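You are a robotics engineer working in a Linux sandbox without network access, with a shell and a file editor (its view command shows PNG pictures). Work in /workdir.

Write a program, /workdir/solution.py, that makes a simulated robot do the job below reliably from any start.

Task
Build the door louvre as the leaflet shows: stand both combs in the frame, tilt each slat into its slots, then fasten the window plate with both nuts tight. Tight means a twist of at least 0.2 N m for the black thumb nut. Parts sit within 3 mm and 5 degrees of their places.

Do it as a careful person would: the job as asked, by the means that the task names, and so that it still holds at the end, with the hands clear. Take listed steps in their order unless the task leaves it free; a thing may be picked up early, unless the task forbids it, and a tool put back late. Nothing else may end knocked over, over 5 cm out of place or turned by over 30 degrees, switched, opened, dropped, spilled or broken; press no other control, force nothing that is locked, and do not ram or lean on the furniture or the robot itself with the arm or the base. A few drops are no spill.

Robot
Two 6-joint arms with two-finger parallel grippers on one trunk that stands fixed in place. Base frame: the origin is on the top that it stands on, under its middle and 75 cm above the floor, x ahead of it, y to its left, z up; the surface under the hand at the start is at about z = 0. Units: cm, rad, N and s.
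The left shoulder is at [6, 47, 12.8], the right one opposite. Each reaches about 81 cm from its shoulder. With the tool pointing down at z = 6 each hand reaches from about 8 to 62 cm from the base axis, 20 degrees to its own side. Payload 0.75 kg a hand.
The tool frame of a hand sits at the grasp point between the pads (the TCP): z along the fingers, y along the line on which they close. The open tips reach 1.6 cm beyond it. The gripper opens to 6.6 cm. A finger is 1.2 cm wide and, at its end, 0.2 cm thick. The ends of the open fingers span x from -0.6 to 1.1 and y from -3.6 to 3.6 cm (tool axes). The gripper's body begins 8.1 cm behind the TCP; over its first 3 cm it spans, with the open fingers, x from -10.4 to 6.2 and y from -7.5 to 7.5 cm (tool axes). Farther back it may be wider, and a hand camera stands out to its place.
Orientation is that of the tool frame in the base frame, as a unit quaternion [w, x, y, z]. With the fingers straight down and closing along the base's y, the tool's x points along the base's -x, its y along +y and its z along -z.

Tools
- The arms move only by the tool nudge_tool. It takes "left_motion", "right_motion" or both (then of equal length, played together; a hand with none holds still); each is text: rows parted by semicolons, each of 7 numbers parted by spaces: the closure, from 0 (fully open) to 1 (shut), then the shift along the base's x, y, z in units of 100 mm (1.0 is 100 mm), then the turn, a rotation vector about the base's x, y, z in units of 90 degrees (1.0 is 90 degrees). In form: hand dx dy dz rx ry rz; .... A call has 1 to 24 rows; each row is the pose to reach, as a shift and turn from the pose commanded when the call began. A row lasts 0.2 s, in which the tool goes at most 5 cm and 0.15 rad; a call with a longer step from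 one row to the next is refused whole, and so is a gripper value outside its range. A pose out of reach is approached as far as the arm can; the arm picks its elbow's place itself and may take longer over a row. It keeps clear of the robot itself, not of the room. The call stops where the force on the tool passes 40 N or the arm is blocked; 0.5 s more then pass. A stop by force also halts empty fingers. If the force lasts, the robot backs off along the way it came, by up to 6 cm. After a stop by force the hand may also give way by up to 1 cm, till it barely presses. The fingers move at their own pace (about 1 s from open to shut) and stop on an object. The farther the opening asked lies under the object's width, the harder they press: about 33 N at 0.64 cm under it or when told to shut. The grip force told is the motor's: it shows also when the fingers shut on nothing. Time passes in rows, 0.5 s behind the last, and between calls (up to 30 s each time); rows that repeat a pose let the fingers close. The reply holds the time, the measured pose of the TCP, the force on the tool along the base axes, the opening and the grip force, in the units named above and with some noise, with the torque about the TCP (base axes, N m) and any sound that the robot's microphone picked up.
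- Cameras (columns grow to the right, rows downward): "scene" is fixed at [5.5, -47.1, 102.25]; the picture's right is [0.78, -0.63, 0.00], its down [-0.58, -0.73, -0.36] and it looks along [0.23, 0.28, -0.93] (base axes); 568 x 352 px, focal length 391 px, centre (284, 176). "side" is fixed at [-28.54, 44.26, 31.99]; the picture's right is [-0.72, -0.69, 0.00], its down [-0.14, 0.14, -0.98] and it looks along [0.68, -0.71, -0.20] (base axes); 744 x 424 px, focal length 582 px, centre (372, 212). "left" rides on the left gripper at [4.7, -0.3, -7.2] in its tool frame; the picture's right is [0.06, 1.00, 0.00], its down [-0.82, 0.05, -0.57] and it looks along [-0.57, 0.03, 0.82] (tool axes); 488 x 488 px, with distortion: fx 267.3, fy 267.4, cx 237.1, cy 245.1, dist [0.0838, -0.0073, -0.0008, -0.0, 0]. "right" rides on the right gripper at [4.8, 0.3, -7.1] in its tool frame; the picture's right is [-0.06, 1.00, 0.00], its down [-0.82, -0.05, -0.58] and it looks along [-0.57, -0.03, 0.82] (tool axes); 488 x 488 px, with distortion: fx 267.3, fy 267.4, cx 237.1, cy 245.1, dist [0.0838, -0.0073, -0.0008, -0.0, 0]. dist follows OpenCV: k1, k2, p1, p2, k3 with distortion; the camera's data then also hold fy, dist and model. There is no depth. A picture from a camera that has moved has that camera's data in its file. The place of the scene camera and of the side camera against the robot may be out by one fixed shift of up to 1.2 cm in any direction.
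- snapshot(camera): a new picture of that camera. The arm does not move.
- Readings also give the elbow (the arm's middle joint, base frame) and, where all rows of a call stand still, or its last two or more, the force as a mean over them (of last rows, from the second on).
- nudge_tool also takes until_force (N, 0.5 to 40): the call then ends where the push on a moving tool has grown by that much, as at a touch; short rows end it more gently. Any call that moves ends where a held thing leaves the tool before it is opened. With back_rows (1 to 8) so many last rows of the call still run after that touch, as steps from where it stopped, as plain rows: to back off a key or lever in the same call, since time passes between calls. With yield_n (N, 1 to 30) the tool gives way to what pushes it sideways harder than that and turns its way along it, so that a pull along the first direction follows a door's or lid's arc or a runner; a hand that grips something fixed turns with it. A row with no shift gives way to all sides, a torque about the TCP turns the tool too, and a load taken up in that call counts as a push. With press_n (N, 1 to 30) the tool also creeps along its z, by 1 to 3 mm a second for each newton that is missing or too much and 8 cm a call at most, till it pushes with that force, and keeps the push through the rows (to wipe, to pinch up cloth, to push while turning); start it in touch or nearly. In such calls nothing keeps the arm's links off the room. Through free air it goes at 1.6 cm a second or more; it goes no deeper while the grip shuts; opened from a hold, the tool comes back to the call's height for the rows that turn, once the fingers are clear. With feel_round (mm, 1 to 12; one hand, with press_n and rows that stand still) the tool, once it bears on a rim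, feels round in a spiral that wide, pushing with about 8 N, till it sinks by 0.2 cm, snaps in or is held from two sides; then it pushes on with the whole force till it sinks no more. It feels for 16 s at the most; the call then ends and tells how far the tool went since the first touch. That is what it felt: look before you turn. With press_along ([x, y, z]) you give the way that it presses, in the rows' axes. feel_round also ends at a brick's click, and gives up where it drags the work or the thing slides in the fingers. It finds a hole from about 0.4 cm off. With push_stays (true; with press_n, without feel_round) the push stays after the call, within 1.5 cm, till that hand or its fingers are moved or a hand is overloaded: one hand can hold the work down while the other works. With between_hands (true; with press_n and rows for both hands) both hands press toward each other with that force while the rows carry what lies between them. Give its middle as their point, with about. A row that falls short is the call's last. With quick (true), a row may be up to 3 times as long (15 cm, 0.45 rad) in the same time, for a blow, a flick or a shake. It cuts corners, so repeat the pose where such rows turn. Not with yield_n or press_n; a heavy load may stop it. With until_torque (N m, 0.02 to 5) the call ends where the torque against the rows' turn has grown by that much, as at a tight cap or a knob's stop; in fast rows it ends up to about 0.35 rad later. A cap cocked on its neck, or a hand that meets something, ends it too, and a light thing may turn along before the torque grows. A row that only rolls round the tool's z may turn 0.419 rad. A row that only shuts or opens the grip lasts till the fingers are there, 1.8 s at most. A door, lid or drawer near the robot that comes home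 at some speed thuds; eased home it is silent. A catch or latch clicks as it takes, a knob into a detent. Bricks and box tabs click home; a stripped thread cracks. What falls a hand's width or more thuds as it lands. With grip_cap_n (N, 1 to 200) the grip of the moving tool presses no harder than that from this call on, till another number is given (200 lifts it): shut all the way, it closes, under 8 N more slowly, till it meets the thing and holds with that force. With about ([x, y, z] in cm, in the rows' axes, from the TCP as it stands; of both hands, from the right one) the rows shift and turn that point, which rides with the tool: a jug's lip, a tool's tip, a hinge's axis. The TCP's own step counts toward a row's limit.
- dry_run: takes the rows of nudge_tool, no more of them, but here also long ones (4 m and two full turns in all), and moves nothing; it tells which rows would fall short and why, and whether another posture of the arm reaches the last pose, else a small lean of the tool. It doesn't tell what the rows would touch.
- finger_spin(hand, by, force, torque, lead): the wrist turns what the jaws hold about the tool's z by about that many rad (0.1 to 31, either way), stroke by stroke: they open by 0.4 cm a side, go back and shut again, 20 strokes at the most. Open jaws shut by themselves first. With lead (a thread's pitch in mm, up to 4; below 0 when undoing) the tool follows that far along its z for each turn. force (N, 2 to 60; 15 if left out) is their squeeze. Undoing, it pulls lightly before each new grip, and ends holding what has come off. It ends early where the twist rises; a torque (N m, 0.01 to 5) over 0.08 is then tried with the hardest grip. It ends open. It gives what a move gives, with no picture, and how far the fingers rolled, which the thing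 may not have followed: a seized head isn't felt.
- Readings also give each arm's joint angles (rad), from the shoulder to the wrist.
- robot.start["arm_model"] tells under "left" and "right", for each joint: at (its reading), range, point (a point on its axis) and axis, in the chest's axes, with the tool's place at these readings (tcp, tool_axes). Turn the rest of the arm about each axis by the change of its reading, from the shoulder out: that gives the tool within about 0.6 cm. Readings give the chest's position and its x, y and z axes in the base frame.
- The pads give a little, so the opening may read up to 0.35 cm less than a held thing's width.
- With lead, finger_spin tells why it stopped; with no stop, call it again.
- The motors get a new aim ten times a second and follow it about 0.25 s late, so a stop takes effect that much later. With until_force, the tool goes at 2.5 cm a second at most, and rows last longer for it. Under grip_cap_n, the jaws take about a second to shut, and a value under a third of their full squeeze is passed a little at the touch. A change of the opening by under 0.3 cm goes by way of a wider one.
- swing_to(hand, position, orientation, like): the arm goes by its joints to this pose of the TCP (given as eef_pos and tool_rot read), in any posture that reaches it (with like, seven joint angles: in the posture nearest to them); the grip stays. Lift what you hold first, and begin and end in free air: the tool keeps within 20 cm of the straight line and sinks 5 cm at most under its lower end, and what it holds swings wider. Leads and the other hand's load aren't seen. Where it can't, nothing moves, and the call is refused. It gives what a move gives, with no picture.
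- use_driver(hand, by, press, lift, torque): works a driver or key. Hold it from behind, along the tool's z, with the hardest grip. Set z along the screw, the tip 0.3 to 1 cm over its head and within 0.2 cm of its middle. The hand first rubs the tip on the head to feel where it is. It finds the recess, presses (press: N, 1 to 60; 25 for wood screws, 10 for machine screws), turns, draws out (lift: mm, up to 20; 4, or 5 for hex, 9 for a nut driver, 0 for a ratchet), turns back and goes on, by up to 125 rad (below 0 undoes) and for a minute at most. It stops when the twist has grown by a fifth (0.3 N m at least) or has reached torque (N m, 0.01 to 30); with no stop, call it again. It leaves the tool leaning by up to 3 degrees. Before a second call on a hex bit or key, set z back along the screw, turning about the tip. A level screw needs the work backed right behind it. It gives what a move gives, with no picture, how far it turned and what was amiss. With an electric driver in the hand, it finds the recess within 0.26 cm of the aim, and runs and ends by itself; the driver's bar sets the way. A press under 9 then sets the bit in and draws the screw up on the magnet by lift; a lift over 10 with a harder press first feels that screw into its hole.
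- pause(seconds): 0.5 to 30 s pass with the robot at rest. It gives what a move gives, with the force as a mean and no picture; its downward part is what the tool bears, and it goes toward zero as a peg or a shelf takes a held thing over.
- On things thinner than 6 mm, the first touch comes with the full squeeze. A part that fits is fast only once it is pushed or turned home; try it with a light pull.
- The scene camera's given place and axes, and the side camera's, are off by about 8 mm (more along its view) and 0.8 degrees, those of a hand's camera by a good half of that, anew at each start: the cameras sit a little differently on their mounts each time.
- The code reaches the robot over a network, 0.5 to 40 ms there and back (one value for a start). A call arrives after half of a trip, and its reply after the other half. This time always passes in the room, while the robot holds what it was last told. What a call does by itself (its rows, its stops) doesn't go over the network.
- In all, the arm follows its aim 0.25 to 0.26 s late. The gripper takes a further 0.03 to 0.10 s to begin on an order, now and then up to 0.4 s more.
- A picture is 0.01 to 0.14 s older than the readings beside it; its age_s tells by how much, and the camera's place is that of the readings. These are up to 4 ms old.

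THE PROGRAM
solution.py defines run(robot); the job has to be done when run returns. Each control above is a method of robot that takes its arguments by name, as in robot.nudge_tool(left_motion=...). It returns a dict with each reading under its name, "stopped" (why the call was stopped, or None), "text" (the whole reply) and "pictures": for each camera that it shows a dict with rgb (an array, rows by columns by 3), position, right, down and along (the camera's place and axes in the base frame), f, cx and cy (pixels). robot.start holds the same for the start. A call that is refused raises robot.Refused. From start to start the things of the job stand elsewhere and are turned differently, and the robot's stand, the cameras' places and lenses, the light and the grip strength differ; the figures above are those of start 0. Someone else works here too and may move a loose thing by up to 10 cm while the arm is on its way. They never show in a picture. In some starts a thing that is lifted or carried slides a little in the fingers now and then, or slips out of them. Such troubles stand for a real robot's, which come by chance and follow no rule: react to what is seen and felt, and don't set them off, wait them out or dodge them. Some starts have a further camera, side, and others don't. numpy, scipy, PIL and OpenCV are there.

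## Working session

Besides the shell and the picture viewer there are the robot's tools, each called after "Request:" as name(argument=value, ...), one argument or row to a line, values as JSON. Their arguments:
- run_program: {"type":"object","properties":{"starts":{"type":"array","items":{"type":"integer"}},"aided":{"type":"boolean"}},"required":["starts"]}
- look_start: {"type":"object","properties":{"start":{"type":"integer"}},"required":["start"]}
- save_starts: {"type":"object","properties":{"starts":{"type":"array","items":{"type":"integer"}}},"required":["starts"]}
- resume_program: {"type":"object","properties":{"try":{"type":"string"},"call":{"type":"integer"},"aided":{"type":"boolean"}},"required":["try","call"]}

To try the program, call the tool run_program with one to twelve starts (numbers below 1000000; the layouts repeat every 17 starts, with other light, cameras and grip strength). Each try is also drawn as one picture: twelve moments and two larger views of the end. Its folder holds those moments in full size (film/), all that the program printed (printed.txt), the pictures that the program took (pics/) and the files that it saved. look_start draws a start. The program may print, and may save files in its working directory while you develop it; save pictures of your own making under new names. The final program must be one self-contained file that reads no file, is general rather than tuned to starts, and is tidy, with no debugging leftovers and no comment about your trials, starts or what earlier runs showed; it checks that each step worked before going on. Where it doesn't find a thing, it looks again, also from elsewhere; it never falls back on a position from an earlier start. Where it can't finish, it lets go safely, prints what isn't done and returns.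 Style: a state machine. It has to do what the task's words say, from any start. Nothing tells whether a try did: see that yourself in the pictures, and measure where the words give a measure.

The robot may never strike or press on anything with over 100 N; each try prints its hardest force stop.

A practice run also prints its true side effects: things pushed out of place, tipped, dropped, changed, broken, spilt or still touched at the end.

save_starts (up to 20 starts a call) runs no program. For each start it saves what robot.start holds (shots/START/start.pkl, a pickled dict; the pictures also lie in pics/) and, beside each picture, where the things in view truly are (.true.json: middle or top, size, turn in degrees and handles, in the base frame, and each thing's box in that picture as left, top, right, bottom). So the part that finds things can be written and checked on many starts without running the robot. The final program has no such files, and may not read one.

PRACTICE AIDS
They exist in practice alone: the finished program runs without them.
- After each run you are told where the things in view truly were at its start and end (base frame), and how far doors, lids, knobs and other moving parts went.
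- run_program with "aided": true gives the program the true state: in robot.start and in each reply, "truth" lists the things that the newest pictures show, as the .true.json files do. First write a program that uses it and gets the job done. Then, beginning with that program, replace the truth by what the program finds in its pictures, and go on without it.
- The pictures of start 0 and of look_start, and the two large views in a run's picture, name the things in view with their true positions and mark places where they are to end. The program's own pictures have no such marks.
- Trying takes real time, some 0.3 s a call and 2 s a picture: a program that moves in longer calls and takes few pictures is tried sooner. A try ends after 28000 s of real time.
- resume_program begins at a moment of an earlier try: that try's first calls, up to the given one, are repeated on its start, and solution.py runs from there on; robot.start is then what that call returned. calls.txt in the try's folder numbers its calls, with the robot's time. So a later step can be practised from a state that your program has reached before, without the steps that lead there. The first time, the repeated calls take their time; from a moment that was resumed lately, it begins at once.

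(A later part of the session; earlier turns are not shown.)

```bash
cd /workdir; cat src/00_head.py src/10_shapes.py src/20_vision.py
```

```text
"""Builds the door louvre: two combs, nine slats, the window plate and two thumb nuts.

Every part is located by fitting its known outline to the edges in a camera picture. The same
fits calibrate the arms, whose readings are some degrees off. A state machine takes the steps in
the leaflet's order and checks each before the next. Lengths are in cm, poses are 4 x 4 matrices.
"""
import itertools

import cv2
import numpy as np
from scipy.spatial.distance import cdist
from scipy.spatial.transform import Rotation

# ---------------------------------------------------------------------------------------------
# Poses
# ---------------------------------------------------------------------------------------------

DEG = np.pi / 180
EX, EY, EZ = np.eye(3)


def unit(v):
    v = np.asarray(v, float)
    return v / (np.linalg.norm(v, axis=-1, keepdims=True) + 1e-12)


def shift(x=0.0, y=0.0, z=0.0):
    pose = np.eye(4)
    pose[:3, 3] = x, y, z
    return pose


def turn(vector):
    pose = np.eye(4)
    pose[:3, :3] = cv2.Rodrigues(np.asarray(vector, float))[0]
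    return pose


def rx(degrees):
    return turn(EX * degrees * DEG)


def ry(degrees):
    return turn(EY * degrees * DEG)


def rz(degrees):
    return turn(EZ * degrees * DEG)


def axes(x, y, z, origin=(0, 0, 0)):
    """The pose with these axes, made exactly square."""
    u, _, v = np.linalg.svd(np.array([x, y, z], float).T)
    pose = shift(*origin)
    pose[:3, :3] = u @ v
    return pose


def inv(pose):
    out = np.eye(4)
    out[:3, :3] = pose[:3, :3].T
    out[:3, 3] = -pose[:3, :3].T @ pose[:3, 3]
    return out


def carry(pose, points):
    return np.asarray(points, float) @ pose[:3, :3].T + pose[:3, 3]


def rotvec(pose):
    return Rotation.from_matrix(pose[:3, :3]).as_rotvec()


def twist(six):
    """The pose for a shift and a rotation vector."""
    return shift(*six[:3]) @ turn(six[3:])


def untwist(pose):
    return np.r_[pose[:3, 3], rotvec(pose)]


def gap(a, b):
    """The shift and turn, along the outer axes, that take pose a to pose b."""
    return np.r_[b[:3, 3] - a[:3, 3], rotvec(b @ inv(a))]


def distance(a, b):
    return np.linalg.norm(b[:3, 3] - a[:3, 3])


def difference(a, b, lever):
    """The shift and the turn between two poses in one number; the turn counts with this lever."""
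    return np.linalg.norm(gap(a, b) * np.repeat((1, lever), 3))


def moved(pose, six):
    """The pose shifted, and turned about its own origin, along the outer axes."""
    out = turn(six[3:]) @ pose
    out[:3, 3] = pose[:3, 3] + six[:3]
    return out


def skew(v):
    return np.array([[0, -v[2], v[1]], [v[2], 0, -v[0]], [-v[1], v[0], 0]])


def adjoint(pose):
    """Takes a small twist in the pose's own frame to the outer frame."""
    out = np.zeros((6, 6))
    out[:3, :3] = out[3:, 3:] = pose[:3, :3]
    out[:3, 3:] = skew(pose[:3, 3]) @ pose[:3, :3]
    return out


def spread(cm, degrees):
    """A pose's covariance from its deviations, given as one number or one for each axis."""
    return np.diag(np.r_[np.ones(3) * cm, np.ones(3) * np.asarray(degrees) * DEG] ** 2)


DOWN = axes(-EX, EY, -EZ)
HALF_TURNS = [shift(), ry(180), rx(180), rz(180)]


# ---------------------------------------------------------------------------------------------
# The shapes of the kit
# ---------------------------------------------------------------------------------------------

class Shape:
    """A rigid body as points along its edges, and as prisms that hide what lies behind them."""

    CELL = 0.04

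    def __init__(self, blue=False):
        self.blue = blue
        self.table = np.zeros((0, 16))
        self.prisms = []

    def edge(self, a, b, face=(0, 0, 0), other=(0, 0, 0), twin=(0, 0, 0), crease=True, step=0.3):
        """Adds an edge between two faces; twin leads to a parallel edge close beside it."""
        a, b = np.asarray(a, float), np.asarray(b, float)
        count = max(1, int(np.linalg.norm(b - a) / step))
        points = a + (np.arange(count)[:, None] + 0.5) / count * (b - a)
        rest = np.r_[unit(b - a), face, other, twin, float(crease)]
        self.table = np.vstack([self.table, np.c_[points, np.tile(rest, (count, 1))]])

    def prism(self, loops, low, high, pose=np.eye(4), step=0.3, foot=True, edges=True):
        """Adds an outline (anticlockwise, holes clockwise) drawn out from low to high along z."""
        loops = [np.asarray(loop, float) for loop in loops]
        rot, thin = pose[:3, :3], high - low < 0.45
        for loop in loops if edges else []:
            along = unit(np.roll(loop, -1, 0) - loop)
            sides = np.c_[along[:, 1], -along[:, 0], 0 * along[:, 0]] @ rot.T
            for i, (a, b) in enumerate(zip(loop, np.roll(loop, -1, 0))):
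                for z, sign in ((high, 1), (low, -1))[:2 if foot else 1]:
                    up = rot[:, 2] * sign
                    self.edge(carry(pose, [*a, z]), carry(pose, [*b, z]), up, sides[i],
                              up * (low - high) * thin, step=step)
                bend = along[i - 1, 0] * along[i, 1] - along[i - 1, 1] * along[i, 0]
                if not thin and bend > 0.1:
                    self.edge(carry(pose, [*a, low]), carry(pose, [*a, high]), sides[i - 1],
                              sides[i], crease=bend > 0.7, step=step)
        least, most = np.r_[loops[0].min(0), low], np.r_[loops[0].max(0), high]
        mask = np.zeros(((most - least)[1::-1] / self.CELL + 2).astype(int), np.uint8)
        cv2.fillPoly(mask, [np.round((loop - least[:2]) / self.CELL).astype(np.int32)
                            for loop in loops], 1)
        mask = cv2.erode(mask, np.ones((3, 3), np.uint8), borderValue=0)
        self.prisms.append((inv(pose), least + [0, 0, 0.02], most - [0, 0, 0.02], mask > 0))

    def hides(self, eye, points):
        """Which of the points cannot be seen from the eye, all in the shape's frame."""
        hidden = np.zeros(len(points), bool)
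        for into, least, most, mask in self.prisms:
            origin = carry(into, eye)
            ray = carry(into, points) - origin + 1e-9
            a, b = (least - origin) / ray, (most - origin) / ray
            enter = np.maximum(np.minimum(a, b).max(1), 0)
            leave = np.minimum(np.maximum(a, b).min(1), 0.994)
            hit = np.flatnonzero((enter < leave) & ~hidden)
            part = enter[hit, None] + (leave - enter)[hit, None] * np.linspace(0.05, 0.95, 6)
            cell = (origin[:2] + part[..., None] * ray[hit, None, :2] - least[:2]) / self.CELL
            cell = np.clip(np.round(cell).astype(int), 0, np.array(mask.shape[::-1]) - 1)
            hidden[hit] = mask[cell[..., 1], cell[..., 0]].any(1)
        return hidden


class Terrain:
    """The heights of the bodies that stand on the table, each widened by some room to spare."""

    CELL, CORNER, SIZE = 0.2, np.array([-20.0, -100.0]), np.array([550, 850])

    def __init__(self, bodies, spare):
        self.heights = np.zeros(self.SIZE[::-1], np.float32)
        blocks = [carry(pose @ inv(into), list(itertools.product(*zip(least, most))))
                  for shape, pose in bodies for into, least, most, _ in shape.prisms]
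        for corners in sorted(blocks, key=lambda corners: corners[:, 2].max()):
            cv2.fillConvexPoly(self.heights, cv2.convexHull(self.cells(corners)), float(corners[:, 2].max()))
        size = 2 * int(round(spare / self.CELL)) + 1
        self.heights = cv2.dilate(self.heights, cv2.getStructuringElement(cv2.MORPH_ELLIPSE, (size, size)))

    def cells(self, points):
        return np.clip(np.round((points[..., :2] - self.CORNER) / self.CELL), 0, self.SIZE - 1).astype(np.int32)

    def under(self, points):
        cells = self.cells(points)
        return self.heights[cells[..., 1], cells[..., 0]]

    def clearance(self, points):
        return (points[..., 2] - self.under(points)).min(-1)


def box(x0, x1, y0, y1):
    return [(x0, y0), (x1, y0), (x1, y1), (x0, y1)]


def disc(x, y, radius, corners=16):
    angle = np.arange(corners) * 2 * np.pi / corners
    return np.c_[x + radius * np.cos(angle), y + radius * np.sin(angle)]


def fourfold(quarter):
    """An outline from its corners in the first quadrant."""
    q = np.array(quarter, float)
    return np.vstack([q, q[::-1] * (-1, 1), -q, q[::-1] * (1, -1)])


# ---------------------------------------------------------------------------------------------
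# Fitting shapes to pictures
# ---------------------------------------------------------------------------------------------

class View:
    """A picture with its lens, and its camera's pose as told and as known. Bodies are (shape, pose in the camera)."""

    BINS = 8

    def __init__(self, picture):
        self.rgb = np.asarray(picture["rgb"], np.float32)[..., :3]
        self.size = np.array(self.rgb.shape[1::-1])
        self.told = axes(picture["right"], picture["down"], picture["along"], picture["position"])
        self.focal = np.array([picture["f"], picture.get("fy", picture["f"])], float)
        self.centre = np.array([picture["cx"], picture["cy"]], float)
        self.dist = np.array(picture.get("dist", np.zeros(5)), float)
        self.soft = cv2.GaussianBlur(self.rgb, (0, 0), 0.7)
        self.light = float(np.percentile(self.soft[::4, ::4, 1], 85)) / 170
        self.blocked = np.zeros(self.rgb.shape[:2], np.uint8)
        red, green, blue = np.log(cv2.GaussianBlur(self.rgb, (0, 0), 1.0) + 8).transpose(2, 0, 1)
        self.is_blue = (blue - green > 0.2) & (blue - red > 0.42)
        self.is_green = (green - red > 0.16) & (green - blue > 0.07)
        grey, warmth = self.soft.mean(2) / self.light, red - blue
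        colder = np.percentile(warmth[grey > np.percentile(grey, 70)], 70) - warmth
        self.is_black = ((grey < 50) | ((grey < 100) & (colder > 0.05))) & (np.abs(colder) < 0.28)
        self.camera, self.calibrated, self.nearest = self.told, False, {}

    def project(self, points):
        depth = np.maximum(points[..., 2], 0.05)
        x, y = points[..., 0] / depth, points[..., 1] / depth
        k1, k2, p1, p2, k3 = self.dist
        r = np.minimum(x * x + y * y, 4.0)
        grow = 1 + r * (k1 + r * (k2 + r * k3))
        return np.stack([x * grow + 2 * p1 * x * y + p2 * (r + 2 * x * x),
                         y * grow + p1 * (r + 2 * y * y) + 2 * p2 * x * y], -1) * self.focal + self.centre

    def rays(self, pixels):
        lens = np.array([[self.focal[0], 0, self.centre[0]], [0, self.focal[1], self.centre[1]], [0, 0, 1]])
        flat = cv2.undistortPoints(np.array(pixels, float).reshape(-1, 1, 2), lens, self.dist)
        return np.c_[flat.reshape(-1, 2), np.ones(len(flat))]

    def at(self, image, pixels):
        index = np.clip(np.round(pixels).astype(int), 0, self.size - 1)
        return image[index[..., 1], index[..., 0]]

    def shows(self, points, margin=3):
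        """Which points fall in the picture, clear of the hand's own fingers."""
        pixels = self.project(points)
        inside = ((pixels >= margin) & (pixels < self.size - margin)).all(-1) & (points[..., 2] > 1)
        return inside & (self.at(self.blocked, pixels) == 0)

    def hidden(self, points, bodies):
        hidden = np.zeros(len(points), bool)
        for shape, pose in bodies:
            into = inv(pose)
            hidden |= shape.hides(into[:3, 3], carry(into, points))
        return hidden

    def outline(self, bodies, screens=()):
        """The bodies' visible edges: points, directions, deviations in pixels and body numbers."""
        rows = []
        for number, (shape, pose) in enumerate(bodies):
            points = carry(pose, shape.table[:, :3])
            table = shape.table[self.shows(points)]
            points = carry(pose, table[:, :3])
            along, face, other, twin = (table[:, i:i + 3] @ pose[:3, :3].T for i in (3, 6, 9, 12))
            sight = unit(points)
            front, beside = (sight * face).sum(1) < 1e-6, (sight * other).sum(1) < 0
            keep = (front != beside) | (front & (table[:, 15] > 0))
            keep &= np.abs((sight * along).sum(1)) < 0.97
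            normal = unit(np.cross(sight, along))
            width = np.abs((twin * normal).sum(1)) * self.focal[0] / points[:, 2] * beside
            keep &= front | (width > 2.5) | ~twin.any(1)
            sigma = 0.5 + np.where(width < 3.5, 0.6 * width, 0.5)
            rows.append(np.c_[points, along, sigma, np.full(len(sigma), number),
                              np.full(len(sigma), shape.blue)][keep])
        rows = np.vstack(rows)
        return rows[~self.hidden(rows[:, :3], list(bodies) + list(screens))]

    def linearise(self, rows, pivot):
        """Pixels, edge normals and how the pixels move with a twist in the pivot's frame."""
        points = rows[:, :3]
        pixels = self.project(points)
        slope = np.stack([(self.project(points + 1e-3 * e) - pixels) * 1e3 for e in np.eye(3)], -1)
        along = unit(np.einsum("nij,nj->ni", slope, rows[:, 3:6]))
        slope = slope @ pivot[:3, :3]
        lever = carry(inv(pivot), points)
        motion = np.concatenate([slope, np.cross(lever[:, None], slope)], -1)
        return pixels, np.c_[-along[:, 1], along[:, 0]], motion

    def nearest_edges(self, blue):
        """For each edge direction and pixel, the nearest edge pixel of that direction."""
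        if blue not in self.nearest:
            logs = np.log(cv2.GaussianBlur(self.rgb, (0, 0), 1.0) + 30 * self.light)
            gx, gy = (cv2.Sobel(logs, cv2.CV_32F, *order) * 125 for order in ((1, 0), (0, 1)))
            found = cv2.Canny(gx.astype(np.int16), gy.astype(np.int16), 25, 50, L2gradient=True) > 0
            near_blue = cv2.dilate(self.is_blue.astype(np.uint8), np.ones((5, 5), np.uint8)) > 0
            found &= (self.blocked == 0) & (near_blue | (not blue))
            angle = 0.5 * np.arctan2((2 * gx * gy).sum(2), (gx * gx - gy * gy).sum(2))
            maps = []
            for k in range(self.BINS):
                edges = found & (np.abs(np.sin(angle - k * np.pi / self.BINS)) < 0.36)
                edges[0, 0] = True
                label = cv2.distanceTransformWithLabels((~edges).astype(np.uint8), cv2.DIST_L2, 3,
                                                        labelType=cv2.DIST_LABEL_PIXEL)[1]
                maps.append(np.argwhere(edges)[:, ::-1].astype(np.int16)[label - 1])
            self.nearest[blue] = np.array(maps)
        return self.nearest[blue]

    def search(self, rows, pivot, cov, tries):
        """Pulls many guesses onto the nearest edges and gives the best distinct twists."""
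        rng = np.random.default_rng(0)
        rows = rows[rng.permutation(len(rows))[:260]]
        pixels, normal, motion = self.linearise(rows, pivot)
        across = np.einsum("ni,nij->nj", normal, motion)
        bins = np.round(np.arctan2(normal[:, 1], normal[:, 0]) * self.BINS / np.pi).astype(int) % self.BINS
        kinds = [(self.nearest_edges(blue), rows[:, 8] == blue) for blue in (False, True)
                 if (rows[:, 8] == blue).any()]
        guess = rng.standard_normal((tries, 6)) @ np.linalg.cholesky(cov).T * 1.2
        guess[0] = 0
        prior = np.linalg.inv(cov)
        for reach in (14, 10, 7, 5, 4, 3, 2.5, 2, 2):
            now = pixels + np.einsum("nij,tj->tni", motion, guess)
            index = np.clip(np.round(now).astype(int), 0, self.size - 1)
            miss = np.zeros_like(now)
            for maps, mine in kinds:
                miss[:, mine] = maps[bins[mine], index[:, mine, 1], index[:, mine, 0]] - now[:, mine]
            near = 1 / (1 + (miss ** 2).sum(2) / reach ** 2) ** 2
            weight = near / (4 * reach ** 2)
            normal_eq = (weight[:, :, None] * across).transpose(0, 2, 1) @ across + prior
            pull = (weight * (miss * normal).sum(2)) @ across - guess @ prior
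            guess = guess + np.linalg.solve(normal_eq, pull[..., None])[..., 0]
        score = near.mean(1) - 0.004 * ((guess @ prior) * guess).sum(1)
        best = []
        for i in np.argsort(-score):
            if len(best) == 3 or score[i] < score.max() - 0.12:
                break
            if all(np.abs(across @ (guess[i] - other)).max() > 4 for other in best):
                best.append(guess[i])
        return best

    def edge_offsets(self, pixels, normal, reach):
        """How far along each normal the nearest clear edge lies; NaN where there is none."""
        steps = np.arange(-reach - 1.5, reach + 1.6, 0.5)
        profile = 0
        for side in (-1.0, 0.0, 1.0):
            grid = (pixels + side * normal[:, ::-1] * (1, -1))[:, None] + steps[:, None] * normal[:, None]
            grid = grid.astype(np.float32)
            profile = profile + cv2.remap(self.soft, grid[..., 0], grid[..., 1], cv2.INTER_LINEAR,
                                          borderMode=cv2.BORDER_REPLICATE) / 3
        slope = np.linalg.norm(profile[:, 4:] - profile[:, :-4], axis=2)
        contrast = slope / (profile[:, 2:-2].mean(2) + 40 * self.light)
        left, mid, right = slope[:, :-2], slope[:, 1:-1], slope[:, 2:]
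        peak = (mid >= left) & (mid > right) & (contrast[:, 1:-1] > 0.09)
        offset = steps[3:-3] + 0.25 * (left - right) / np.minimum(left - 2 * mid + right, -1e-6)
        merit = np.where(peak, np.sqrt(np.minimum(contrast[:, 1:-1], 0.6)) / (1 + (offset / reach) ** 2 * 3), 0)
        pick = np.arange(len(pixels)), merit.argmax(1)
        return np.where(merit[pick] > 0, offset[pick], np.nan)

    def refine(self, bodies, screens, pivot, cov, six):
        """Sub-pixel fit from a close guess."""
        prior = np.linalg.inv(cov)
        fit = Fit(pivot, len(bodies))
        for stage, reach in enumerate((4, 3, 2, 2)):
            change = pivot @ twist(six) @ inv(pivot)
            if stage % 2 == 0:
                rows = self.outline([(shape, change @ pose) for shape, pose in bodies], screens)
                if len(rows) < 12:
                    return fit
                back = inv(change)
                points, along = carry(back, rows[:, :3]), rows[:, 3:6] @ back[:3, :3].T
            rows[:, :3], rows[:, 3:6] = carry(change, points), along @ change[:3, :3].T
            pixels, normal, motion = self.linearise(rows, pivot @ shift(*six[:3]))
            across = np.einsum("ni,nij->nj", normal, motion)
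            offset = self.edge_offsets(pixels, normal, reach)
            seen, offset, step = ~np.isnan(offset), np.nan_to_num(offset), np.zeros(6)
            for _ in range(4):
                miss = (offset - across @ step) / (rows[:, 6] * reach * 0.6)
                weight = seen / (1 + miss ** 2) ** 2 / rows[:, 6] ** 2 / 4
                information = (across * weight[:, None]).T @ across
                step = np.linalg.solve(information + prior, across.T @ (weight * offset) - prior @ six)
            six = untwist(moved(twist(six), step))
        good = seen & (np.abs(offset - across @ step) < 0.5 + rows[:, 6])
        owner = rows[:, 7].astype(int)
        fit.pose = pivot @ twist(six)
        fit.visible = np.bincount(owner, minlength=len(bodies))
        fit.matched = np.bincount(owner, good, minlength=len(bodies))
        fit.share, fit.surprise = good.mean(), float(six @ prior @ six)
        fit.cov = np.linalg.inv(information + prior)
        return fit

    def fit(self, bodies, pivot, cov, screens=(), tries=60):
        """Moves the bodies as one, by a twist of this covariance in the pivot's frame, onto the edges."""
        rows = self.outline(bodies, screens)
        if len(rows) < 12:
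            return Fit(pivot, len(bodies))
        guesses = self.search(rows, pivot, cov, tries) if tries else [np.zeros(6)]
        fits = [self.refine(bodies, screens, pivot, cov, six) for six in guesses]
        return max(fits, key=lambda fit: fit.matched.sum() / max(fit.visible.sum(), 0.7 * len(rows))
                   - 0.003 * fit.surprise)


class Fit:
    """The outcome of a fit: the pivot's new pose, and how many edge points agree with it."""

    def __init__(self, pose, bodies):
        self.pose, self.cov = pose, np.eye(6)
        self.visible, self.matched = np.zeros(bodies), np.zeros(bodies)
        self.share, self.surprise = 0.0, 0.0

    def good(self, share=0.55, points=30):
        return self.share >= share and self.matched.sum() >= points
```

```bash
cd /workdir; cat src/30_arm.py; cat dev/dbg.py dev/inj.py dev/build.py dev/ed.py
```

```text
# ---------------------------------------------------------------------------------------------
# The arms
# ---------------------------------------------------------------------------------------------

class Trouble(Exception):
    """A step did not work. The message says how; the remedy is the state to go on with, if there is a special one."""

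    def __init__(self, message, remedy=None):
        super().__init__(message)
        self.remedy = remedy


def crowding(points):
    """How far ahead these points have to move to keep clear of the robot's mast and the arms' bases."""
    lack = 0
    for x, y, radius, height in ((0, 0, 8, 99), (6, 47, 12, 22), (6, -47, 12, 22)):
        depth = np.sqrt(np.maximum(radius ** 2 - (points[..., 1] - y) ** 2, 0))
        inside = (depth > 0) & (points[..., 2] < height)
        lack = np.maximum(lack, (inside * (x + depth - points[..., 0])).max(-1))
    return lack


class Linkage:
    """An arm as its readings describe it. Joints: waist, shoulder, elbow, forearm, wrist, roll."""

    AXES = (EZ, EY, EY, EZ, EY, EZ)
    USED = [0, 1, 3, 4, 5, 6]

    def __init__(self, start, side):
        model = start["arm_model"][side]
        at, point, self.range = (np.array(model[key])[self.USED] for key in ("at", "point", "range"))
        way = np.sign(model["axis"][0][2])
        self.sense = np.array([way, 1, 1, way, 1, way])
        self.shoulder = point[1] + EZ * start["chest position"][2]
        self.upper = (point[2] - point[1]) @ (turn(EZ * way * at[0]) @ turn(EY * at[1]))[:3, :3]
        self.fore = np.linalg.norm(point[4] - point[2])
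        self.hand = np.linalg.norm(model["tcp"] - point[4])
        self.links = [shift(*self.shoulder), shift(), shift(*self.upper), shift(z=self.fore), shift(), shift()]

    def frames(self, joints):
        frames, pose = [], np.eye(4)
        for link, axis, angle in zip(self.links, self.AXES, joints):
            pose = pose @ link @ turn(axis * angle)
            frames.append(pose)
        return frames + [pose @ shift(z=self.hand)]

    def forward(self, joints):
        return self.frames(joints)[-1]

    def backward(self, pose):
        x, y, z = pose[:3, 3] - self.hand * pose[:3, 2] - self.shoulder
        upper, tilt = np.linalg.norm(self.upper), np.arctan2(self.upper[0], self.upper[2])
        bend = np.arccos(np.clip((x * x + y * y + z * z - upper ** 2 - self.fore ** 2)
                                 / (2 * upper * self.fore), -1, 1))
        line = np.arctan2(np.hypot(x, y), z) - np.arctan2(self.fore * np.sin(bend), upper + self.fore * np.cos(bend))
        waist = np.arctan2(y, x)
        wrist = (turn(EZ * waist) @ turn(EY * (line + bend))).T @ pose
        return np.array([waist, line - tilt, bend + tilt, np.arctan2(wrist[1, 2], wrist[0, 2]),
                         np.arccos(np.clip(wrist[2, 2], -1, 1)), np.arctan2(wrist[2, 1], -wrist[2, 0])])

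    def margin(self, joints):
        """How far the joints are from their stops, a stretched elbow and a straight wrist."""
        low, high = self.range.T
        return min((joints - low).min(), (high - joints).min(), joints[2] - 0.5, joints[4] - 0.3)

    def weights(self, joints):
        """About what the arm's own weight loads each joint with, in N m."""
        frames = self.frames(joints)
        elbow, wrist, tool = (frames[i][:3, 3] for i in (2, 4, 6))
        masses = [(0.8, (self.shoulder + elbow) / 2, 1), (0.7, (elbow + wrist) / 2, 2), (0.9, (wrist + tool) / 2, 5)]
        loads = np.zeros(6)
        for j, (frame, axis) in enumerate(zip(frames, self.AXES)):
            x, y, _ = sum(mass * (place - frame[:3, 3]) for mass, place, last in masses if last >= j)
            loads[j] = 0.098 * (frame[:3, :3] @ axis) @ (-y, x, 0)
        return loads


class Calibration:
    """A Kalman filter for what the readings miss: joint zeros, sag, the arm's place, the camera's mount."""

    ZEROS, SAG, PLACE, MOUNT = slice(0, 6), slice(6, 12), slice(12, 18), slice(18, 24)
    PIVOT = shift(35, -15, 0)

    def __init__(self, linkage, mount):
        self.linkage, self.nominal_mount = linkage, mount
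        self.state = np.zeros(24)
        self.cov = np.diag(np.r_[0.01, 0.012, 0.012, 0.03, 0.03, 0.06, 0, 0.001, 0.003, 0.006, 0.006, 0,
                                 1.6, 1.6, 0.4, 0.01, 0.01, 0.015, 0.4, 0.4, 0.4, 0.007, 0.007, 0.007] ** 2)

    def place(self, state):
        return self.PIVOT @ twist(state[self.PLACE]) @ inv(self.PIVOT)

    def mount(self, state=None):
        return self.nominal_mount @ twist((self.state if state is None else state)[self.MOUNT])

    def tool(self, joints, state=None, loads=None):
        state = self.state if state is None else state
        loads = self.linkage.weights(joints) if loads is None else loads
        return self.place(state) @ self.linkage.forward(joints + state[self.ZEROS] + state[self.SAG] * loads)

    def joints(self, tool):
        true = self.linkage.backward(inv(self.place(self.state)) @ tool)
        return true - self.state[self.ZEROS] - self.state[self.SAG] * self.linkage.weights(true)

    def camera_model(self, joints):
        loads = self.linkage.weights(joints)
        return lambda state: self.tool(joints, state, loads) @ self.mount(state)

    @staticmethod
    def slopes(model, state):
        into = inv(model(state))
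        changes = np.array([into @ model(state + 1e-5 * step) for step in np.eye(len(state))])
        return np.c_[changes[:, :3, 3], changes[:, 2, 1], changes[:, 0, 2], changes[:, 1, 0]].T / 1e-5

    def doubt(self, model):
        """The covariance of the pose that the model gives, in that pose's frame."""
        slopes = self.slopes(model, self.state)
        return slopes @ self.cov @ slopes.T

    def learn(self, model, seen, noise):
        state = self.state
        for _ in range(2):
            slopes = self.slopes(model, state)
            gain = self.cov @ slopes.T @ np.linalg.inv(slopes @ self.cov @ slopes.T + noise)
            state = self.state + gain @ (untwist(inv(model(state)) @ seen) + slopes @ (state - self.state))
        self.state, self.cov = state, self.cov - gain @ slopes @ self.cov


class Friction:
    """A Kalman filter for how far each joint's command has to lead it, moving up or down."""

    def __init__(self):
        self.state = np.r_[np.zeros(7), np.full(4, -0.003), 0, 0.005, 0.012, 0.009, 0.0035, 0.0035, 0.005]
        self.cov = np.diag(np.repeat([0.004, 0.002, 0.002], 6) ** 2)

    @staticmethod
    def terms(loads, way):
        return np.c_[np.eye(6), np.diag(loads), np.diag(way)]

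    def lead(self, loads, way):
        return self.terms(loads, way) @ self.state

    def way(self, loads, lead):
        """Where each joint stands in its dead band, from -1 to 1."""
        return np.clip((lead - self.lead(loads, np.zeros(6))) / np.maximum(self.state[12:], 0.002), -1, 1)

    def learn(self, loads, way, lead, travel, noise):
        self.cov[:6, :6] += np.eye(6) * (0.0007 + 0.002 * min(travel, 1.0)) ** 2
        pushed = np.abs(way) == 1
        terms = self.terms(loads, way)[pushed]
        gain = self.cov @ terms.T @ np.linalg.inv(terms @ self.cov @ terms.T + noise[np.ix_(pushed, pushed)])
        self.state = self.state + gain @ (lead[pushed] - terms @ self.state)
        self.cov = self.cov - gain @ terms @ self.cov


class Arm:
    """One arm. Its poses are true ones, in the kit's world; load is the part that it holds."""

    OPEN, ROLL_FRICTION = 6.6, 0.04
    DEAD = np.array([0.001, 0.001, 0.001, 0.003, 0.002, 0.004])

    def __init__(self, start, side):
        self.side, self.linkage, self.friction, self.load = side, Linkage(start, side), Friction(), None
        self.read(start)
        self.command, self.opening, self.aim, self.adrift = self.told, self.OPEN, self.joints, True
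        self.calibration = Calibration(self.linkage, inv(self.told) @ View(start["pictures"][side]).told)

    def read(self, reply):
        w, x, y, z = reply[self.side + "_tool_rot"]
        self.told = shift(*reply[self.side + "_eef_pos"]) @ turn(Rotation.from_quat([x, y, z, w]).as_rotvec())
        self.joints = self.linkage.backward(self.told)
        self.width = reply[self.side + "_gripper_width"]
        self.torque = -self.told[:3, 2] @ reply[self.side + "_ft_torque"] - self.ROLL_FRICTION

    @property
    def pose(self):
        return self.calibration.tool(self.joints)

    @property
    def camera(self):
        return self.pose @ self.calibration.mount()

    def margin(self, *poses):
        return min(self.linkage.margin(self.calibration.joints(pose)) for pose in poses)

    def miss(self, pose):
        """How far the fingertips are from where this pose would put them."""
        return carry(self.pose, TIP) - carry(pose, TIP)

    def points(self):
        """Points on the hand and its load, in the tool's frame."""
        load = [carry(self.load.grip, self.load.shape.table[::12, :3])] if self.load else []
        return np.vstack([hand_points(self.width), *load])

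    def path(self):
        return Path(self)

    def lose_command(self):
        """After a stop, or a call that moves the arm by itself, its command is only known roughly."""
        self.command, self.aim, self.adrift = self.told, self.joints, True

    def commands(self, path):
        """The poses to command so that the joints, in spite of their friction, follow the path."""
        way = self.friction.way(self.linkage.weights(self.joints), self.linkage.backward(self.command) - self.joints)
        anchor, pushed, rows = self.joints, np.zeros(6), []
        for joints, opening in path:
            moving = np.abs(joints - anchor) > np.where((joints - anchor) * pushed > 0, 0, self.DEAD)
            way = np.where(moving, np.sign(joints - anchor), way)
            anchor, pushed = np.where(moving, joints, anchor), np.where(moving, way, pushed)
            lead = self.friction.lead(self.linkage.weights(anchor), way)
            rows.append((self.linkage.forward(anchor + lead), opening, pushed, joints))
        return rows

    def learn_friction(self, pushed, travel):
        """The tool's aim scatters in its turn about the TCP, which is no friction and is weighed less."""
        turns = np.array([self.linkage.backward(self.told @ turn(0.004 * axis)) - self.joints for axis in np.eye(3)])
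        lead = self.linkage.backward(self.command) - self.joints
        self.friction.learn(self.linkage.weights(self.joints), pushed, lead, travel,
                            turns.T @ turns + np.eye(6) * 0.0012 ** 2)


class Path(list):
    """An arm's rows of (joints, opening), built up from where it was last aimed."""

    def __init__(self, arm):
        super().__init__()
        self.arm, self.joints, self.opening = arm, arm.aim, arm.opening

    @property
    def end(self):
        return self.arm.calibration.tool(self.joints)

    def add(self, joints):
        self.joints = joints
        self.append((joints, self.opening))
        return self

    def to(self, pose):
        return self.add(self.arm.calibration.joints(pose))

    def swing(self, pose, terrain):
        """Goes there by the joints, easing in and out, and farther ahead or higher where something is in the way."""
        calibration, parts, points = self.arm.calibration, np.linspace(0, 1, 21), self.arm.points()
        change = calibration.joints(pose) - self.joints
        poses = [calibration.tool(self.joints + change * part) for part in parts]
        tents = np.minimum(parts / parts[1:-1, None], (1 - parts) / (1 - parts[1:-1, None]))
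        for way, need in ((EX, crowding), (EZ, lambda cloud: 2.0 - terrain.clearance(cloud))):
            lack = np.maximum(need(np.array([carry(p, points) for p in poses])), 0)
            lack = np.maximum(lack - lack[0] * (1 - parts) ** 4 - lack[-1] * parts ** 4, 0)
            bulge = (lack[1:-1, None] * np.sin(tents * np.pi / 2)).max(0)
            poses = [shift(*way * size) @ p for size, p in zip(bulge, poses)]
        steps = np.linalg.norm(np.array([gap(a, b) for a, b in zip(poses, poses[1:])]).reshape(-1, 2, 3), axis=2)
        rows = np.r_[0, np.cumsum((steps / (4.3, 0.138)).max(1) + 1e-6)]
        speeds = np.r_[0.5, np.ones(max(int(np.ceil(rows[-1])) - 1, 0)), 0.5]
        joints = np.array([calibration.joints(p) for p in poses])
        for row in np.cumsum(speeds) / speeds.sum() * rows[-1]:
            self.add(np.array([np.interp(row, rows, angles) for angles in joints.T]))
        return self

    def line(self, pose, step=1.5):
        """Goes there straight, by rows of this length."""
        start = self.end
        six = gap(start, pose)
        count = int(np.ceil(max(np.linalg.norm(six[:3]) / step, np.linalg.norm(six[3:]) / 0.13, 0.01) - 0.005))
        for part in np.arange(1, count + 1) / count:
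            self.to(moved(start, six * part))
        return self

    def by(self, vector, step=1.5):
        return self.line(shift(*vector) @ self.end, step)

    def back(self, distance, step=1.5):
        return self.line(self.end @ shift(z=-distance), step)

    def wait(self, rows=1):
        for _ in range(rows):
            self.add(self.joints)
        return self

    def fingers(self, opening):
        """Sets the opening from the next row on."""
        self.opening = min(opening, self.arm.OPEN)
        return self


class Body:
    """Both arms: plays their paths and keeps track of what was commanded."""

    def __init__(self, robot):
        self.robot = robot
        self.left, self.right = self.arms = [Arm(robot.start, side) for side in ("left", "right")]

    def other(self, arm):
        return self.left if arm is self.right else self.right

    def take(self, reply):
        for arm in self.arms:
            arm.read(reply)
        return reply

    def anchor(self, arm):
        """Gives the arm a known command again."""
        joints = arm.joints + arm.friction.lead(arm.linkage.weights(arm.joints), np.zeros(6))
        command = arm.linkage.forward(joints)
        x, y, z, w = Rotation.from_matrix(command[:3, :3]).as_quat()
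        try:
            self.take(self.robot.swing_to(hand=arm.side, position=command[:3, 3].tolist(), orientation=[w, x, y, z],
                                          like=np.insert(joints * arm.linkage.sense, 2, 0.0).tolist()))
        except self.robot.Refused:
            return
        arm.command, arm.aim, arm.adrift = command, arm.joints, False

    def play(self, *paths, **options):
        """Plays the paths together; gives the joints' last ways, or None if the robot stopped."""
        rows = {path.arm: self.within_limits(path.arm, path.arm.commands(path)) for path in paths if path}
        count = max(map(len, rows.values()), default=0)
        for first in range(0, count, 24):
            chunks = {arm: [mine[min(i, len(mine) - 1)] for i in range(first, min(first + 24, count))]
                      for arm, mine in rows.items()}
            motions = {arm.side + "_motion": self.motion(arm, chunk) for arm, chunk in chunks.items()}
            reply = self.take(self.robot.nudge_tool(**motions, **options))
            stopped = reply["stopped"] or "out of reach" in reply["text"]
            for arm, chunk in chunks.items():
                arm.command, arm.opening, _, arm.aim = chunk[-1]
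                if stopped:
                    arm.lose_command()
            if stopped:
                return None
        return {arm: mine[-1][2] for arm, mine in rows.items()}

    def move(self, *paths):
        """Plays paths through free air."""
        for path in paths:
            if path.arm.adrift:
                self.anchor(path.arm)
        before = {arm: arm.joints for arm in self.arms}
        ways = self.play(*self.staggered(*paths) if len(paths) == 2 else paths)
        if ways is None:
            raise Trouble("a move was stopped")
        for arm, pushed in ways.items():
            if np.linalg.norm(arm.miss(arm.calibration.tool(arm.aim))) > 2.0:
                arm.lose_command()
                raise Trouble("the %s hand fell short" % arm.side)
            arm.learn_friction(pushed, np.abs(arm.joints - before[arm]).max())

    def push(self, path, **options):
        """Plays a path that may meet something; gives how far the fingertips are from its end."""
        self.play(path, **options)
        path.arm.aim = path.arm.joints
        return path.arm.miss(path.end)

    def approach(self, path, pose, way, within):
        """Comes to the pose along the way, and once more while the fingertips are not within reach of it."""
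        for _ in range(3):
            self.move(path.line(shift(*-way) @ pose).line(pose, 0.5))
            if np.linalg.norm(path.arm.miss(pose)) < within:
                break
            path = path.arm.path()

    def grip(self, arm, opening):
        """Moves the fingers alone and waits for them."""
        arm.opening = min(opening, arm.OPEN)
        motion = self.motion(arm, [(arm.command, arm.opening)])
        if self.take(self.robot.nudge_tool(**{arm.side + "_motion": motion}))["stopped"]:
            arm.lose_command()
        arm.aim = arm.joints

    def roll(self, arm, to, **options):
        """Turns the wrist's last joint alone to this angle; tells whether the robot stopped it on the way."""
        angle = to - arm.linkage.backward(arm.command)[5]
        angles = np.linspace(0, angle, int(abs(angle) / 0.41) + 2)[1:]
        rows = [(arm.command @ turn(EZ * angle), arm.opening) for angle in angles]
        reply = self.take(self.robot.nudge_tool(**{arm.side + "_motion": self.motion(arm, rows)}, **options))
        arm.command, arm.aim = rows[-1][0], arm.joints
        if reply["stopped"]:
            arm.lose_command()
        return bool(reply["stopped"])

    @staticmethod
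    def staggered(first, second):
        """Lets one of two paths wait as long as it takes for the hands to keep apart."""
        clouds = [[carry(path.arm.calibration.tool(joints), path.arm.points())
                   for joints in [path.arm.aim] + [row[0] for row in path]] for path in (first, second)]
        apart = np.array([[cdist(a, b).min() for b in clouds[1]] for a in clouds[0]])
        time = np.arange(len(first) + len(second) + 1)

        def merit(delay):
            rows = np.clip(time + min(delay, 0), 0, len(first)), np.clip(time - max(delay, 0), 0, len(second))
            duration = max(len(first) - min(delay, 0), len(second) + max(delay, 0))
            return np.minimum(apart[rows], 5).min() - 0.01 * duration

        delay = max(range(-len(second), len(first) + 1), key=merit)
        late = second if delay > 0 else first
        late[:0] = [(late.arm.aim, late.arm.opening)] * abs(delay)
        return first, second

    @staticmethod
    def within_limits(arm, rows):
        """Splits the rows that are longer than the robot takes."""
        out, last = [], arm.command
        for pose, *rest in rows:
            six = gap(last, pose)
            count = int(max(np.linalg.norm(six[:3]) / 4.9, np.linalg.norm(six[3:]) / 0.148)) + 1
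            out += [(moved(last, six * (i + 1) / count), *rest) for i in range(count)]
            last = pose
        return out

    @staticmethod
    def motion(arm, rows):
        """The rows as nudge_tool takes them, with turns that run on past half a circle."""
        lines, last = [], np.zeros(3)
        for pose, opening, *_ in rows:
            step, spin = gap(arm.command, pose).reshape(2, 3)
            last = min(spin, spin - 2 * np.pi * unit(spin), key=lambda option: np.linalg.norm(option - last))
            lines.append(" ".join("%.6f" % value for value in (1 - opening / arm.OPEN, *step / 10, *last / (90 * DEG))))
        return ";".join(lines)
import pickle,time,io,base64,traceback,zlib
np.set_printoptions(linewidth=200,suppress=True,precision=2)
D=np.array([1,1,1,57.3,57.3,57.3])
_print=print
def print(*a):
    t=' '.join(map(str,a)); open('log.txt','a').write(t+'\n')
    if t.startswith(('Setback','END','Not done','The louvre','INJECT')): _print(t[:110])
class Spy:
    def __init__(s,robot,n=0): s.r=robot; s.n=n; s.start=robot.start; s.Refused=robot.Refused; s.truth=robot.start.get('truth'); s.clock=0; s.t0=time.time(); s.last=robot.start
    def __getattr__(s,name):
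        def call(**kw):
            s.n+=1
            try: r=getattr(s.r,name)(**kw)
            except s.Refused as e: print('  REFUSED',s.n,name,str(e)[:300]); raise
            if r.get('truth'): s.truth=r['truth']
            s.clock=r.get('clock',s.clock); s.last=r
            extra=[l for l in r.get('text','').split('\n') if l and not l.startswith(('clock','left_','right_','chest','left j','right j','stops so')) ]
            if name!='snapshot' and (extra or r.get('stopped')) and 'torque grew' not in str(r.get('stopped')): print('  SAYS',s.n,name,' | '.join(extra)[:600],'| stopped=',str(r.get('stopped'))[:80])
            return r
        return call
def draw(v,bodies,screens=(),sc=2,text=None):
    im=cv2.resize(np.clip(v.rgb[:,:,::-1],0,255).astype(np.uint8),None,fx=sc,fy=sc,interpolation=cv2.INTER_CUBIC)
    rows=v.outline(bodies,screens) if bodies else []
    if len(rows):
        px,n,_=v.linearise(rows,np.eye(4)); off=v.edge_offsets(px,n,2)
        for p,o,r in zip(px,off,rows):
            c=(0,255,0) if abs(o)<.5+r[6] else (0,0,255)
            cv2.circle(im,tuple(np.round(((p+.5)*sc-.5)*8).astype(int)),7,c,-1,cv2.LINE_AA,3)
    if v.rgb.shape[0]==v.rgb.shape[1]: im=np.ascontiguousarray(im[::-1,::-1])
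    if text: cv2.putText(im,text,(5,40),0,.7,(0,255,255),2)
    return im
SHAPES=dict(COMB=COMB,SLAT=SLAT,PLATE=PLATE,NUT=NUT,FRAME=FRAME,BOARD=BOARD)
CLASSES={c.__name__:c for c in list(globals().values()) if isinstance(c,type) and c.__module__==__name__}
def freeze(obj,robot):
    class P(pickle.Pickler):
        def persistent_id(s,o):
            if o is robot: return 'robot'
            if isinstance(o,type) and CLASSES.get(o.__name__) is o: return 'c:'+o.__name__
            if isinstance(o,Shape): return [k for k,v in SHAPES.items() if v is o][0]
    f=io.BytesIO(); P(f,2).dump(obj); return f.getvalue()
def thaw(data,robot):
    class U(pickle.Unpickler):
        def persistent_load(s,k): return robot if k=='robot' else CLASSES[k[2:]] if k[:2]=='c:' else SHAPES[k]
    return U(io.BytesIO(data)).load()
G={}
def wrap(cls,name):
    def deco(f):
        old=getattr(cls,name); setattr(cls,name,lambda s,*a,**k:f(old,s,*a,**k))
    return deco
@wrap(Arm,'read')
def _(old,s,r): old(s,r); s.force=np.array(r[s.side+'_force']); s.squeeze=r[s.side+'_grasp_force']
@wrap(View,'fit')
def _(old,s,bodies,pivot,*a,**k):
    f=old(s,bodies,pivot,*a,**k); f.six=untwist(inv(pivot)@f.pose); s.kit=f; return f
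def st(tag,a,goal):
    r=G['r']; print('%4d %5.1f %-5s %s'%(r.n,r.clock,tag,a.side[0]),gap(goal@shift(*TIP),a.pose@shift(*TIP))*D,'F',a.force,'w',a.width)
@wrap(Body,'move')
def _(old,s,*paths):
    try: old(s,*paths)
    finally:
        for p in paths: st('move',p.arm,p.end)
@wrap(Body,'push')
def _(old,s,p,**k): r=old(s,p,**k); st('push',p.arm,p.end); return r
@wrap(Body,'grip')
def _(old,s,a,o): g=a.pose; old(s,a,o); st('grip',a,g)
@wrap(Bench,'look')
def _(old,s,a,view=None):
    v=old(s,a,view); f=v.kit; v.n=G['r'].n; print('%4d       look  %s %.2f %d'%(v.n,a.side[0],f.share,f.matched.sum()),f.six*D)
    open('v%03d%s.pkl'%(v.n,a.side[0]),'wb').write(freeze(dict(bench=s,camera=v.camera),G['r'])); return v
@wrap(Bench,'measure')
def _(old,s,v,part,cov,*a,**k):
    f=old(s,v,part,cov,*a,**k)
    if not G.get('quiet'):
        print('           meas    %.2f %d'%(f.share,f.matched.sum()),f.six*D)
        B=s.bodies(v,s.known(part))+[(part.shape,inv(v.camera)@f.pose)]
        cv2.imwrite('d%03d.jpg'%G['r'].n,draw(v,B,sc=1.5,text='%d %s'%(G['r'].n,G.get('state',''))))
    return f
def traced(name,old):
    def state(s,*a):
        r=G['r']; G['state']=name; print('== %s call %d t %.0f real %.0f steps left %d'%(name,r.n,r.clock,time.time()-r.t0,len(s.steps)))
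        open('s%03d.pkl'%r.n,'wb').write(freeze((s,name),r)) if not a else 0
        return old(s,*a)
    state.__name__=name; return state
import re as _re
for _n in STATES: setattr(Job,_n,traced(_n,getattr(Job,_n)))
def upgrade(b):
    """old pickles -> new bench"""
    if hasattr(b.frame,'fitted'):
        F=b.board.pose@FRAME_REST; old=b.frame.pose
        for p in b.parts:
            p.seat=None
            if p.fitted:
                seats={COMB:COMB_SEATS,SLAT:SLAT_SEATS,PLATE:[PLATE_SEAT],NUT:NUT_SEATS}[p.shape]
                p.seat=min(seats,key=lambda s:np.linalg.norm((old@s-p.pose)[:3,3])); p.pose=F@p.seat
            del p.fitted
        b.frame.seat=shift(); b.frame.pose=F
def begin(robot):
    if RESUME:
        r=G['r']=Spy(robot,RESUME[0]); job,name=thaw(zlib.decompress(base64.b64decode(RESUME[1])),r); upgrade(job.bench); return job,getattr(job,name)
    r=G['r']=Spy(robot); job=Job(r); return job,job.locate
@wrap(Finder,'candidates')
def _(old,s): s.merits=old(s); return s.merits
@wrap(Finder,'find')
def _(old,s):
    q=G.get('quiet'); G['quiet']=1; r=old(s); G['quiet']=q; K=shift(36.2,-24.5)@inv(s.bench.board.pose)
    print('           find   ',['%.2f %s %d'%(m,np.round(carry(K,P[:3,3]),1),np.degrees(np.arccos(min(1,P[2,2])))) for m,P in s.merits[:4]])
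    cv2.imwrite('d%03d.jpg'%G['r'].n,draw(s.view,[(s.part.shape,inv(s.view.camera)@P) for P in r[:1]],sc=1.5,text='%d find'%G['r'].n)); return r
@wrap(Bench,'follow_frame')
def _(old,s,v):
    a=s.frame.pose; old(s,v); print('           frame          ',gap(a,s.frame.pose)*D,'tot',gap(s.board.pose@FRAME_REST,s.frame.pose)*D); return v
@wrap(Body,'roll')
def _(old,s,a,*k,**o):
    g=a.pose@shift(z=1); r=old(s,a,*k,**o); R=G['r']
    print('%4d %5.1f roll '%(R.n,R.clock),(a.pose@shift(z=1))[:3,3]-g[:3,3],'q6 %.3f'%a.joints[5],'F',a.force,'T %.2f'%a.torque,R.last['right_ft_torque'],'w',a.width,a.squeeze,r); return r
@wrap(Job,'check')
def _(old,s):
    try: return old(s)
    finally:
        T=[t for t in G['r'].truth or [] if NAMES[s.part.shape].split()[-1] in t['name'] and ('comb' in t['name'])==(s.part.shape is COMB)]
        c=carry(shift(36.2,-24.5)@FRAME_REST,s.steps[0][1][:3,3]); t=min(T,key=lambda t:np.linalg.norm(t['centre']-c),default=None)
        if t: print('   TRUTH',t['name'],t['centre']-c,t['yaw'],t['tilt'],'  seen',None if s.part.pose is None else gap(s.seat,s.part.pose)*D)
Job.check.__name__='check'
def run(robot):
    job,state=begin(robot); job.run(state); print('END',G['r'].n,G['r'].clock,time.time()-G['r'].t0)
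P_DROP={COMB:.5,SLAT:.22,PLATE:.8,NUT:.6}
@wrap(Job,'squeeze')
def _(old,s,arm,width,pose):
    old(s,arm,width,pose)
    rng=G.setdefault('rng',np.random.default_rng(int(abs(G['r'].start['left_eef_pos'][0])*100+abs(G['r'].start['right_eef_pos'][1])*1e4)))
    key=len(s.steps); first=G['state']=='pick'
    G['drop']=None
    if key not in G.setdefault('dropped',set()) and G['state'] in('pick','hand_over') and rng.random()<(P_DROP[s.part.shape] if first else .03):
        G['drop']=dict(arm=arm,key=key,skip=1 if first else 0,part=rng.uniform(.05,.95),name=NAMES[s.part.shape],state=G['state'])
@wrap(Body,'play')
def _(old,s,*paths,**o):
    d=G.get('drop'); mine=[p for p in paths if d and p.arm is d['arm'] and len(p)]
    if not mine or not d['arm'].load or (d['state']=='hand_over' and G['state'] not in('stand','slot')): return old(s,*paths,**o)
    if d['skip']: d['skip']-=1; return old(s,*paths,**o)
    G['drop']=None; G['dropped'].add(d['key']); p=mine[0]; arm=p.arm; k=int(len(p)*d['part']); w=min(arm.width+1.2,6.6)
    for q in paths: del q[k+2:]
    p[k:]=[(j,w) for j,_ in p[k:]]
    old(s,*paths,**o); s.grip(arm,w); s.grip(arm,0)
    K=shift(36.2,-24.5)@inv(G['job'].bench.board.pose)
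    print('INJECT',d['name'],arm.side,d['state'],'at',np.round(carry(K,arm.load.pose[:3,3]),1),'w',arm.width)
    for q in paths: q.arm.lose_command()
    return None
_begin=begin
def begin(robot):
    job,state=_begin(robot); G['job']=job; return job,state
import glob,sys,re,base64,zlib
s=''.join(open(f).read() for f in sorted(glob.glob('/workdir/src/*.py')))
args=sys.argv[1:]; res=None
for a in list(args):
    if ':' in a:
        t,n=a.split(':'); args.remove(a)
        res=(int(n),base64.b64encode(zlib.compress(open(glob.glob('/workdir/runs/%s*/s%03d.pkl'%(t,int(n)))[0],'rb').read())).decode())
if args:
    states=[m for m in re.findall(r'\n    def (\w+)\(self(?:, trouble)?\)',s[s.index('class Job'):]) if re.search(r'self\.%s\b(?!\()'%m,s) and m not in ('seat','blade','picks') or m in ('recover','locate')]
    s+='\n\nSTATES=%r\nRESUME=%r\n'%(states,res)
for f in args: s+='\n\n'+open('/workdir/dev/'+f).read()
open('/workdir/solution.py','w').write(s); compile(s,'s','exec'); print(len(s.splitlines()),'lines')
def sub(f,a,b,n=1):
    f='/workdir/'+f; s=open(f).read(); assert s.count(a)>=1,(f,a); assert n==0 or s.count(a)==n,(f,a,s.count(a)); open(f,'w').write(s.replace(a,b))
def between(f,a,b,new):
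    f='/workdir/'+f; s=open(f).read(); i=s.index(a); j=s.index(b,i) if b else len(s); open(f,'w').write(s[:i]+new+s[j:])
H,SH,K,V,A,B,S,G,J=['src/'+n+'.py' for n in '00_head 10_shapes 12_kit 20_vision 30_arm 40_bench 45_search 50_grips 60_job'.split()]
```

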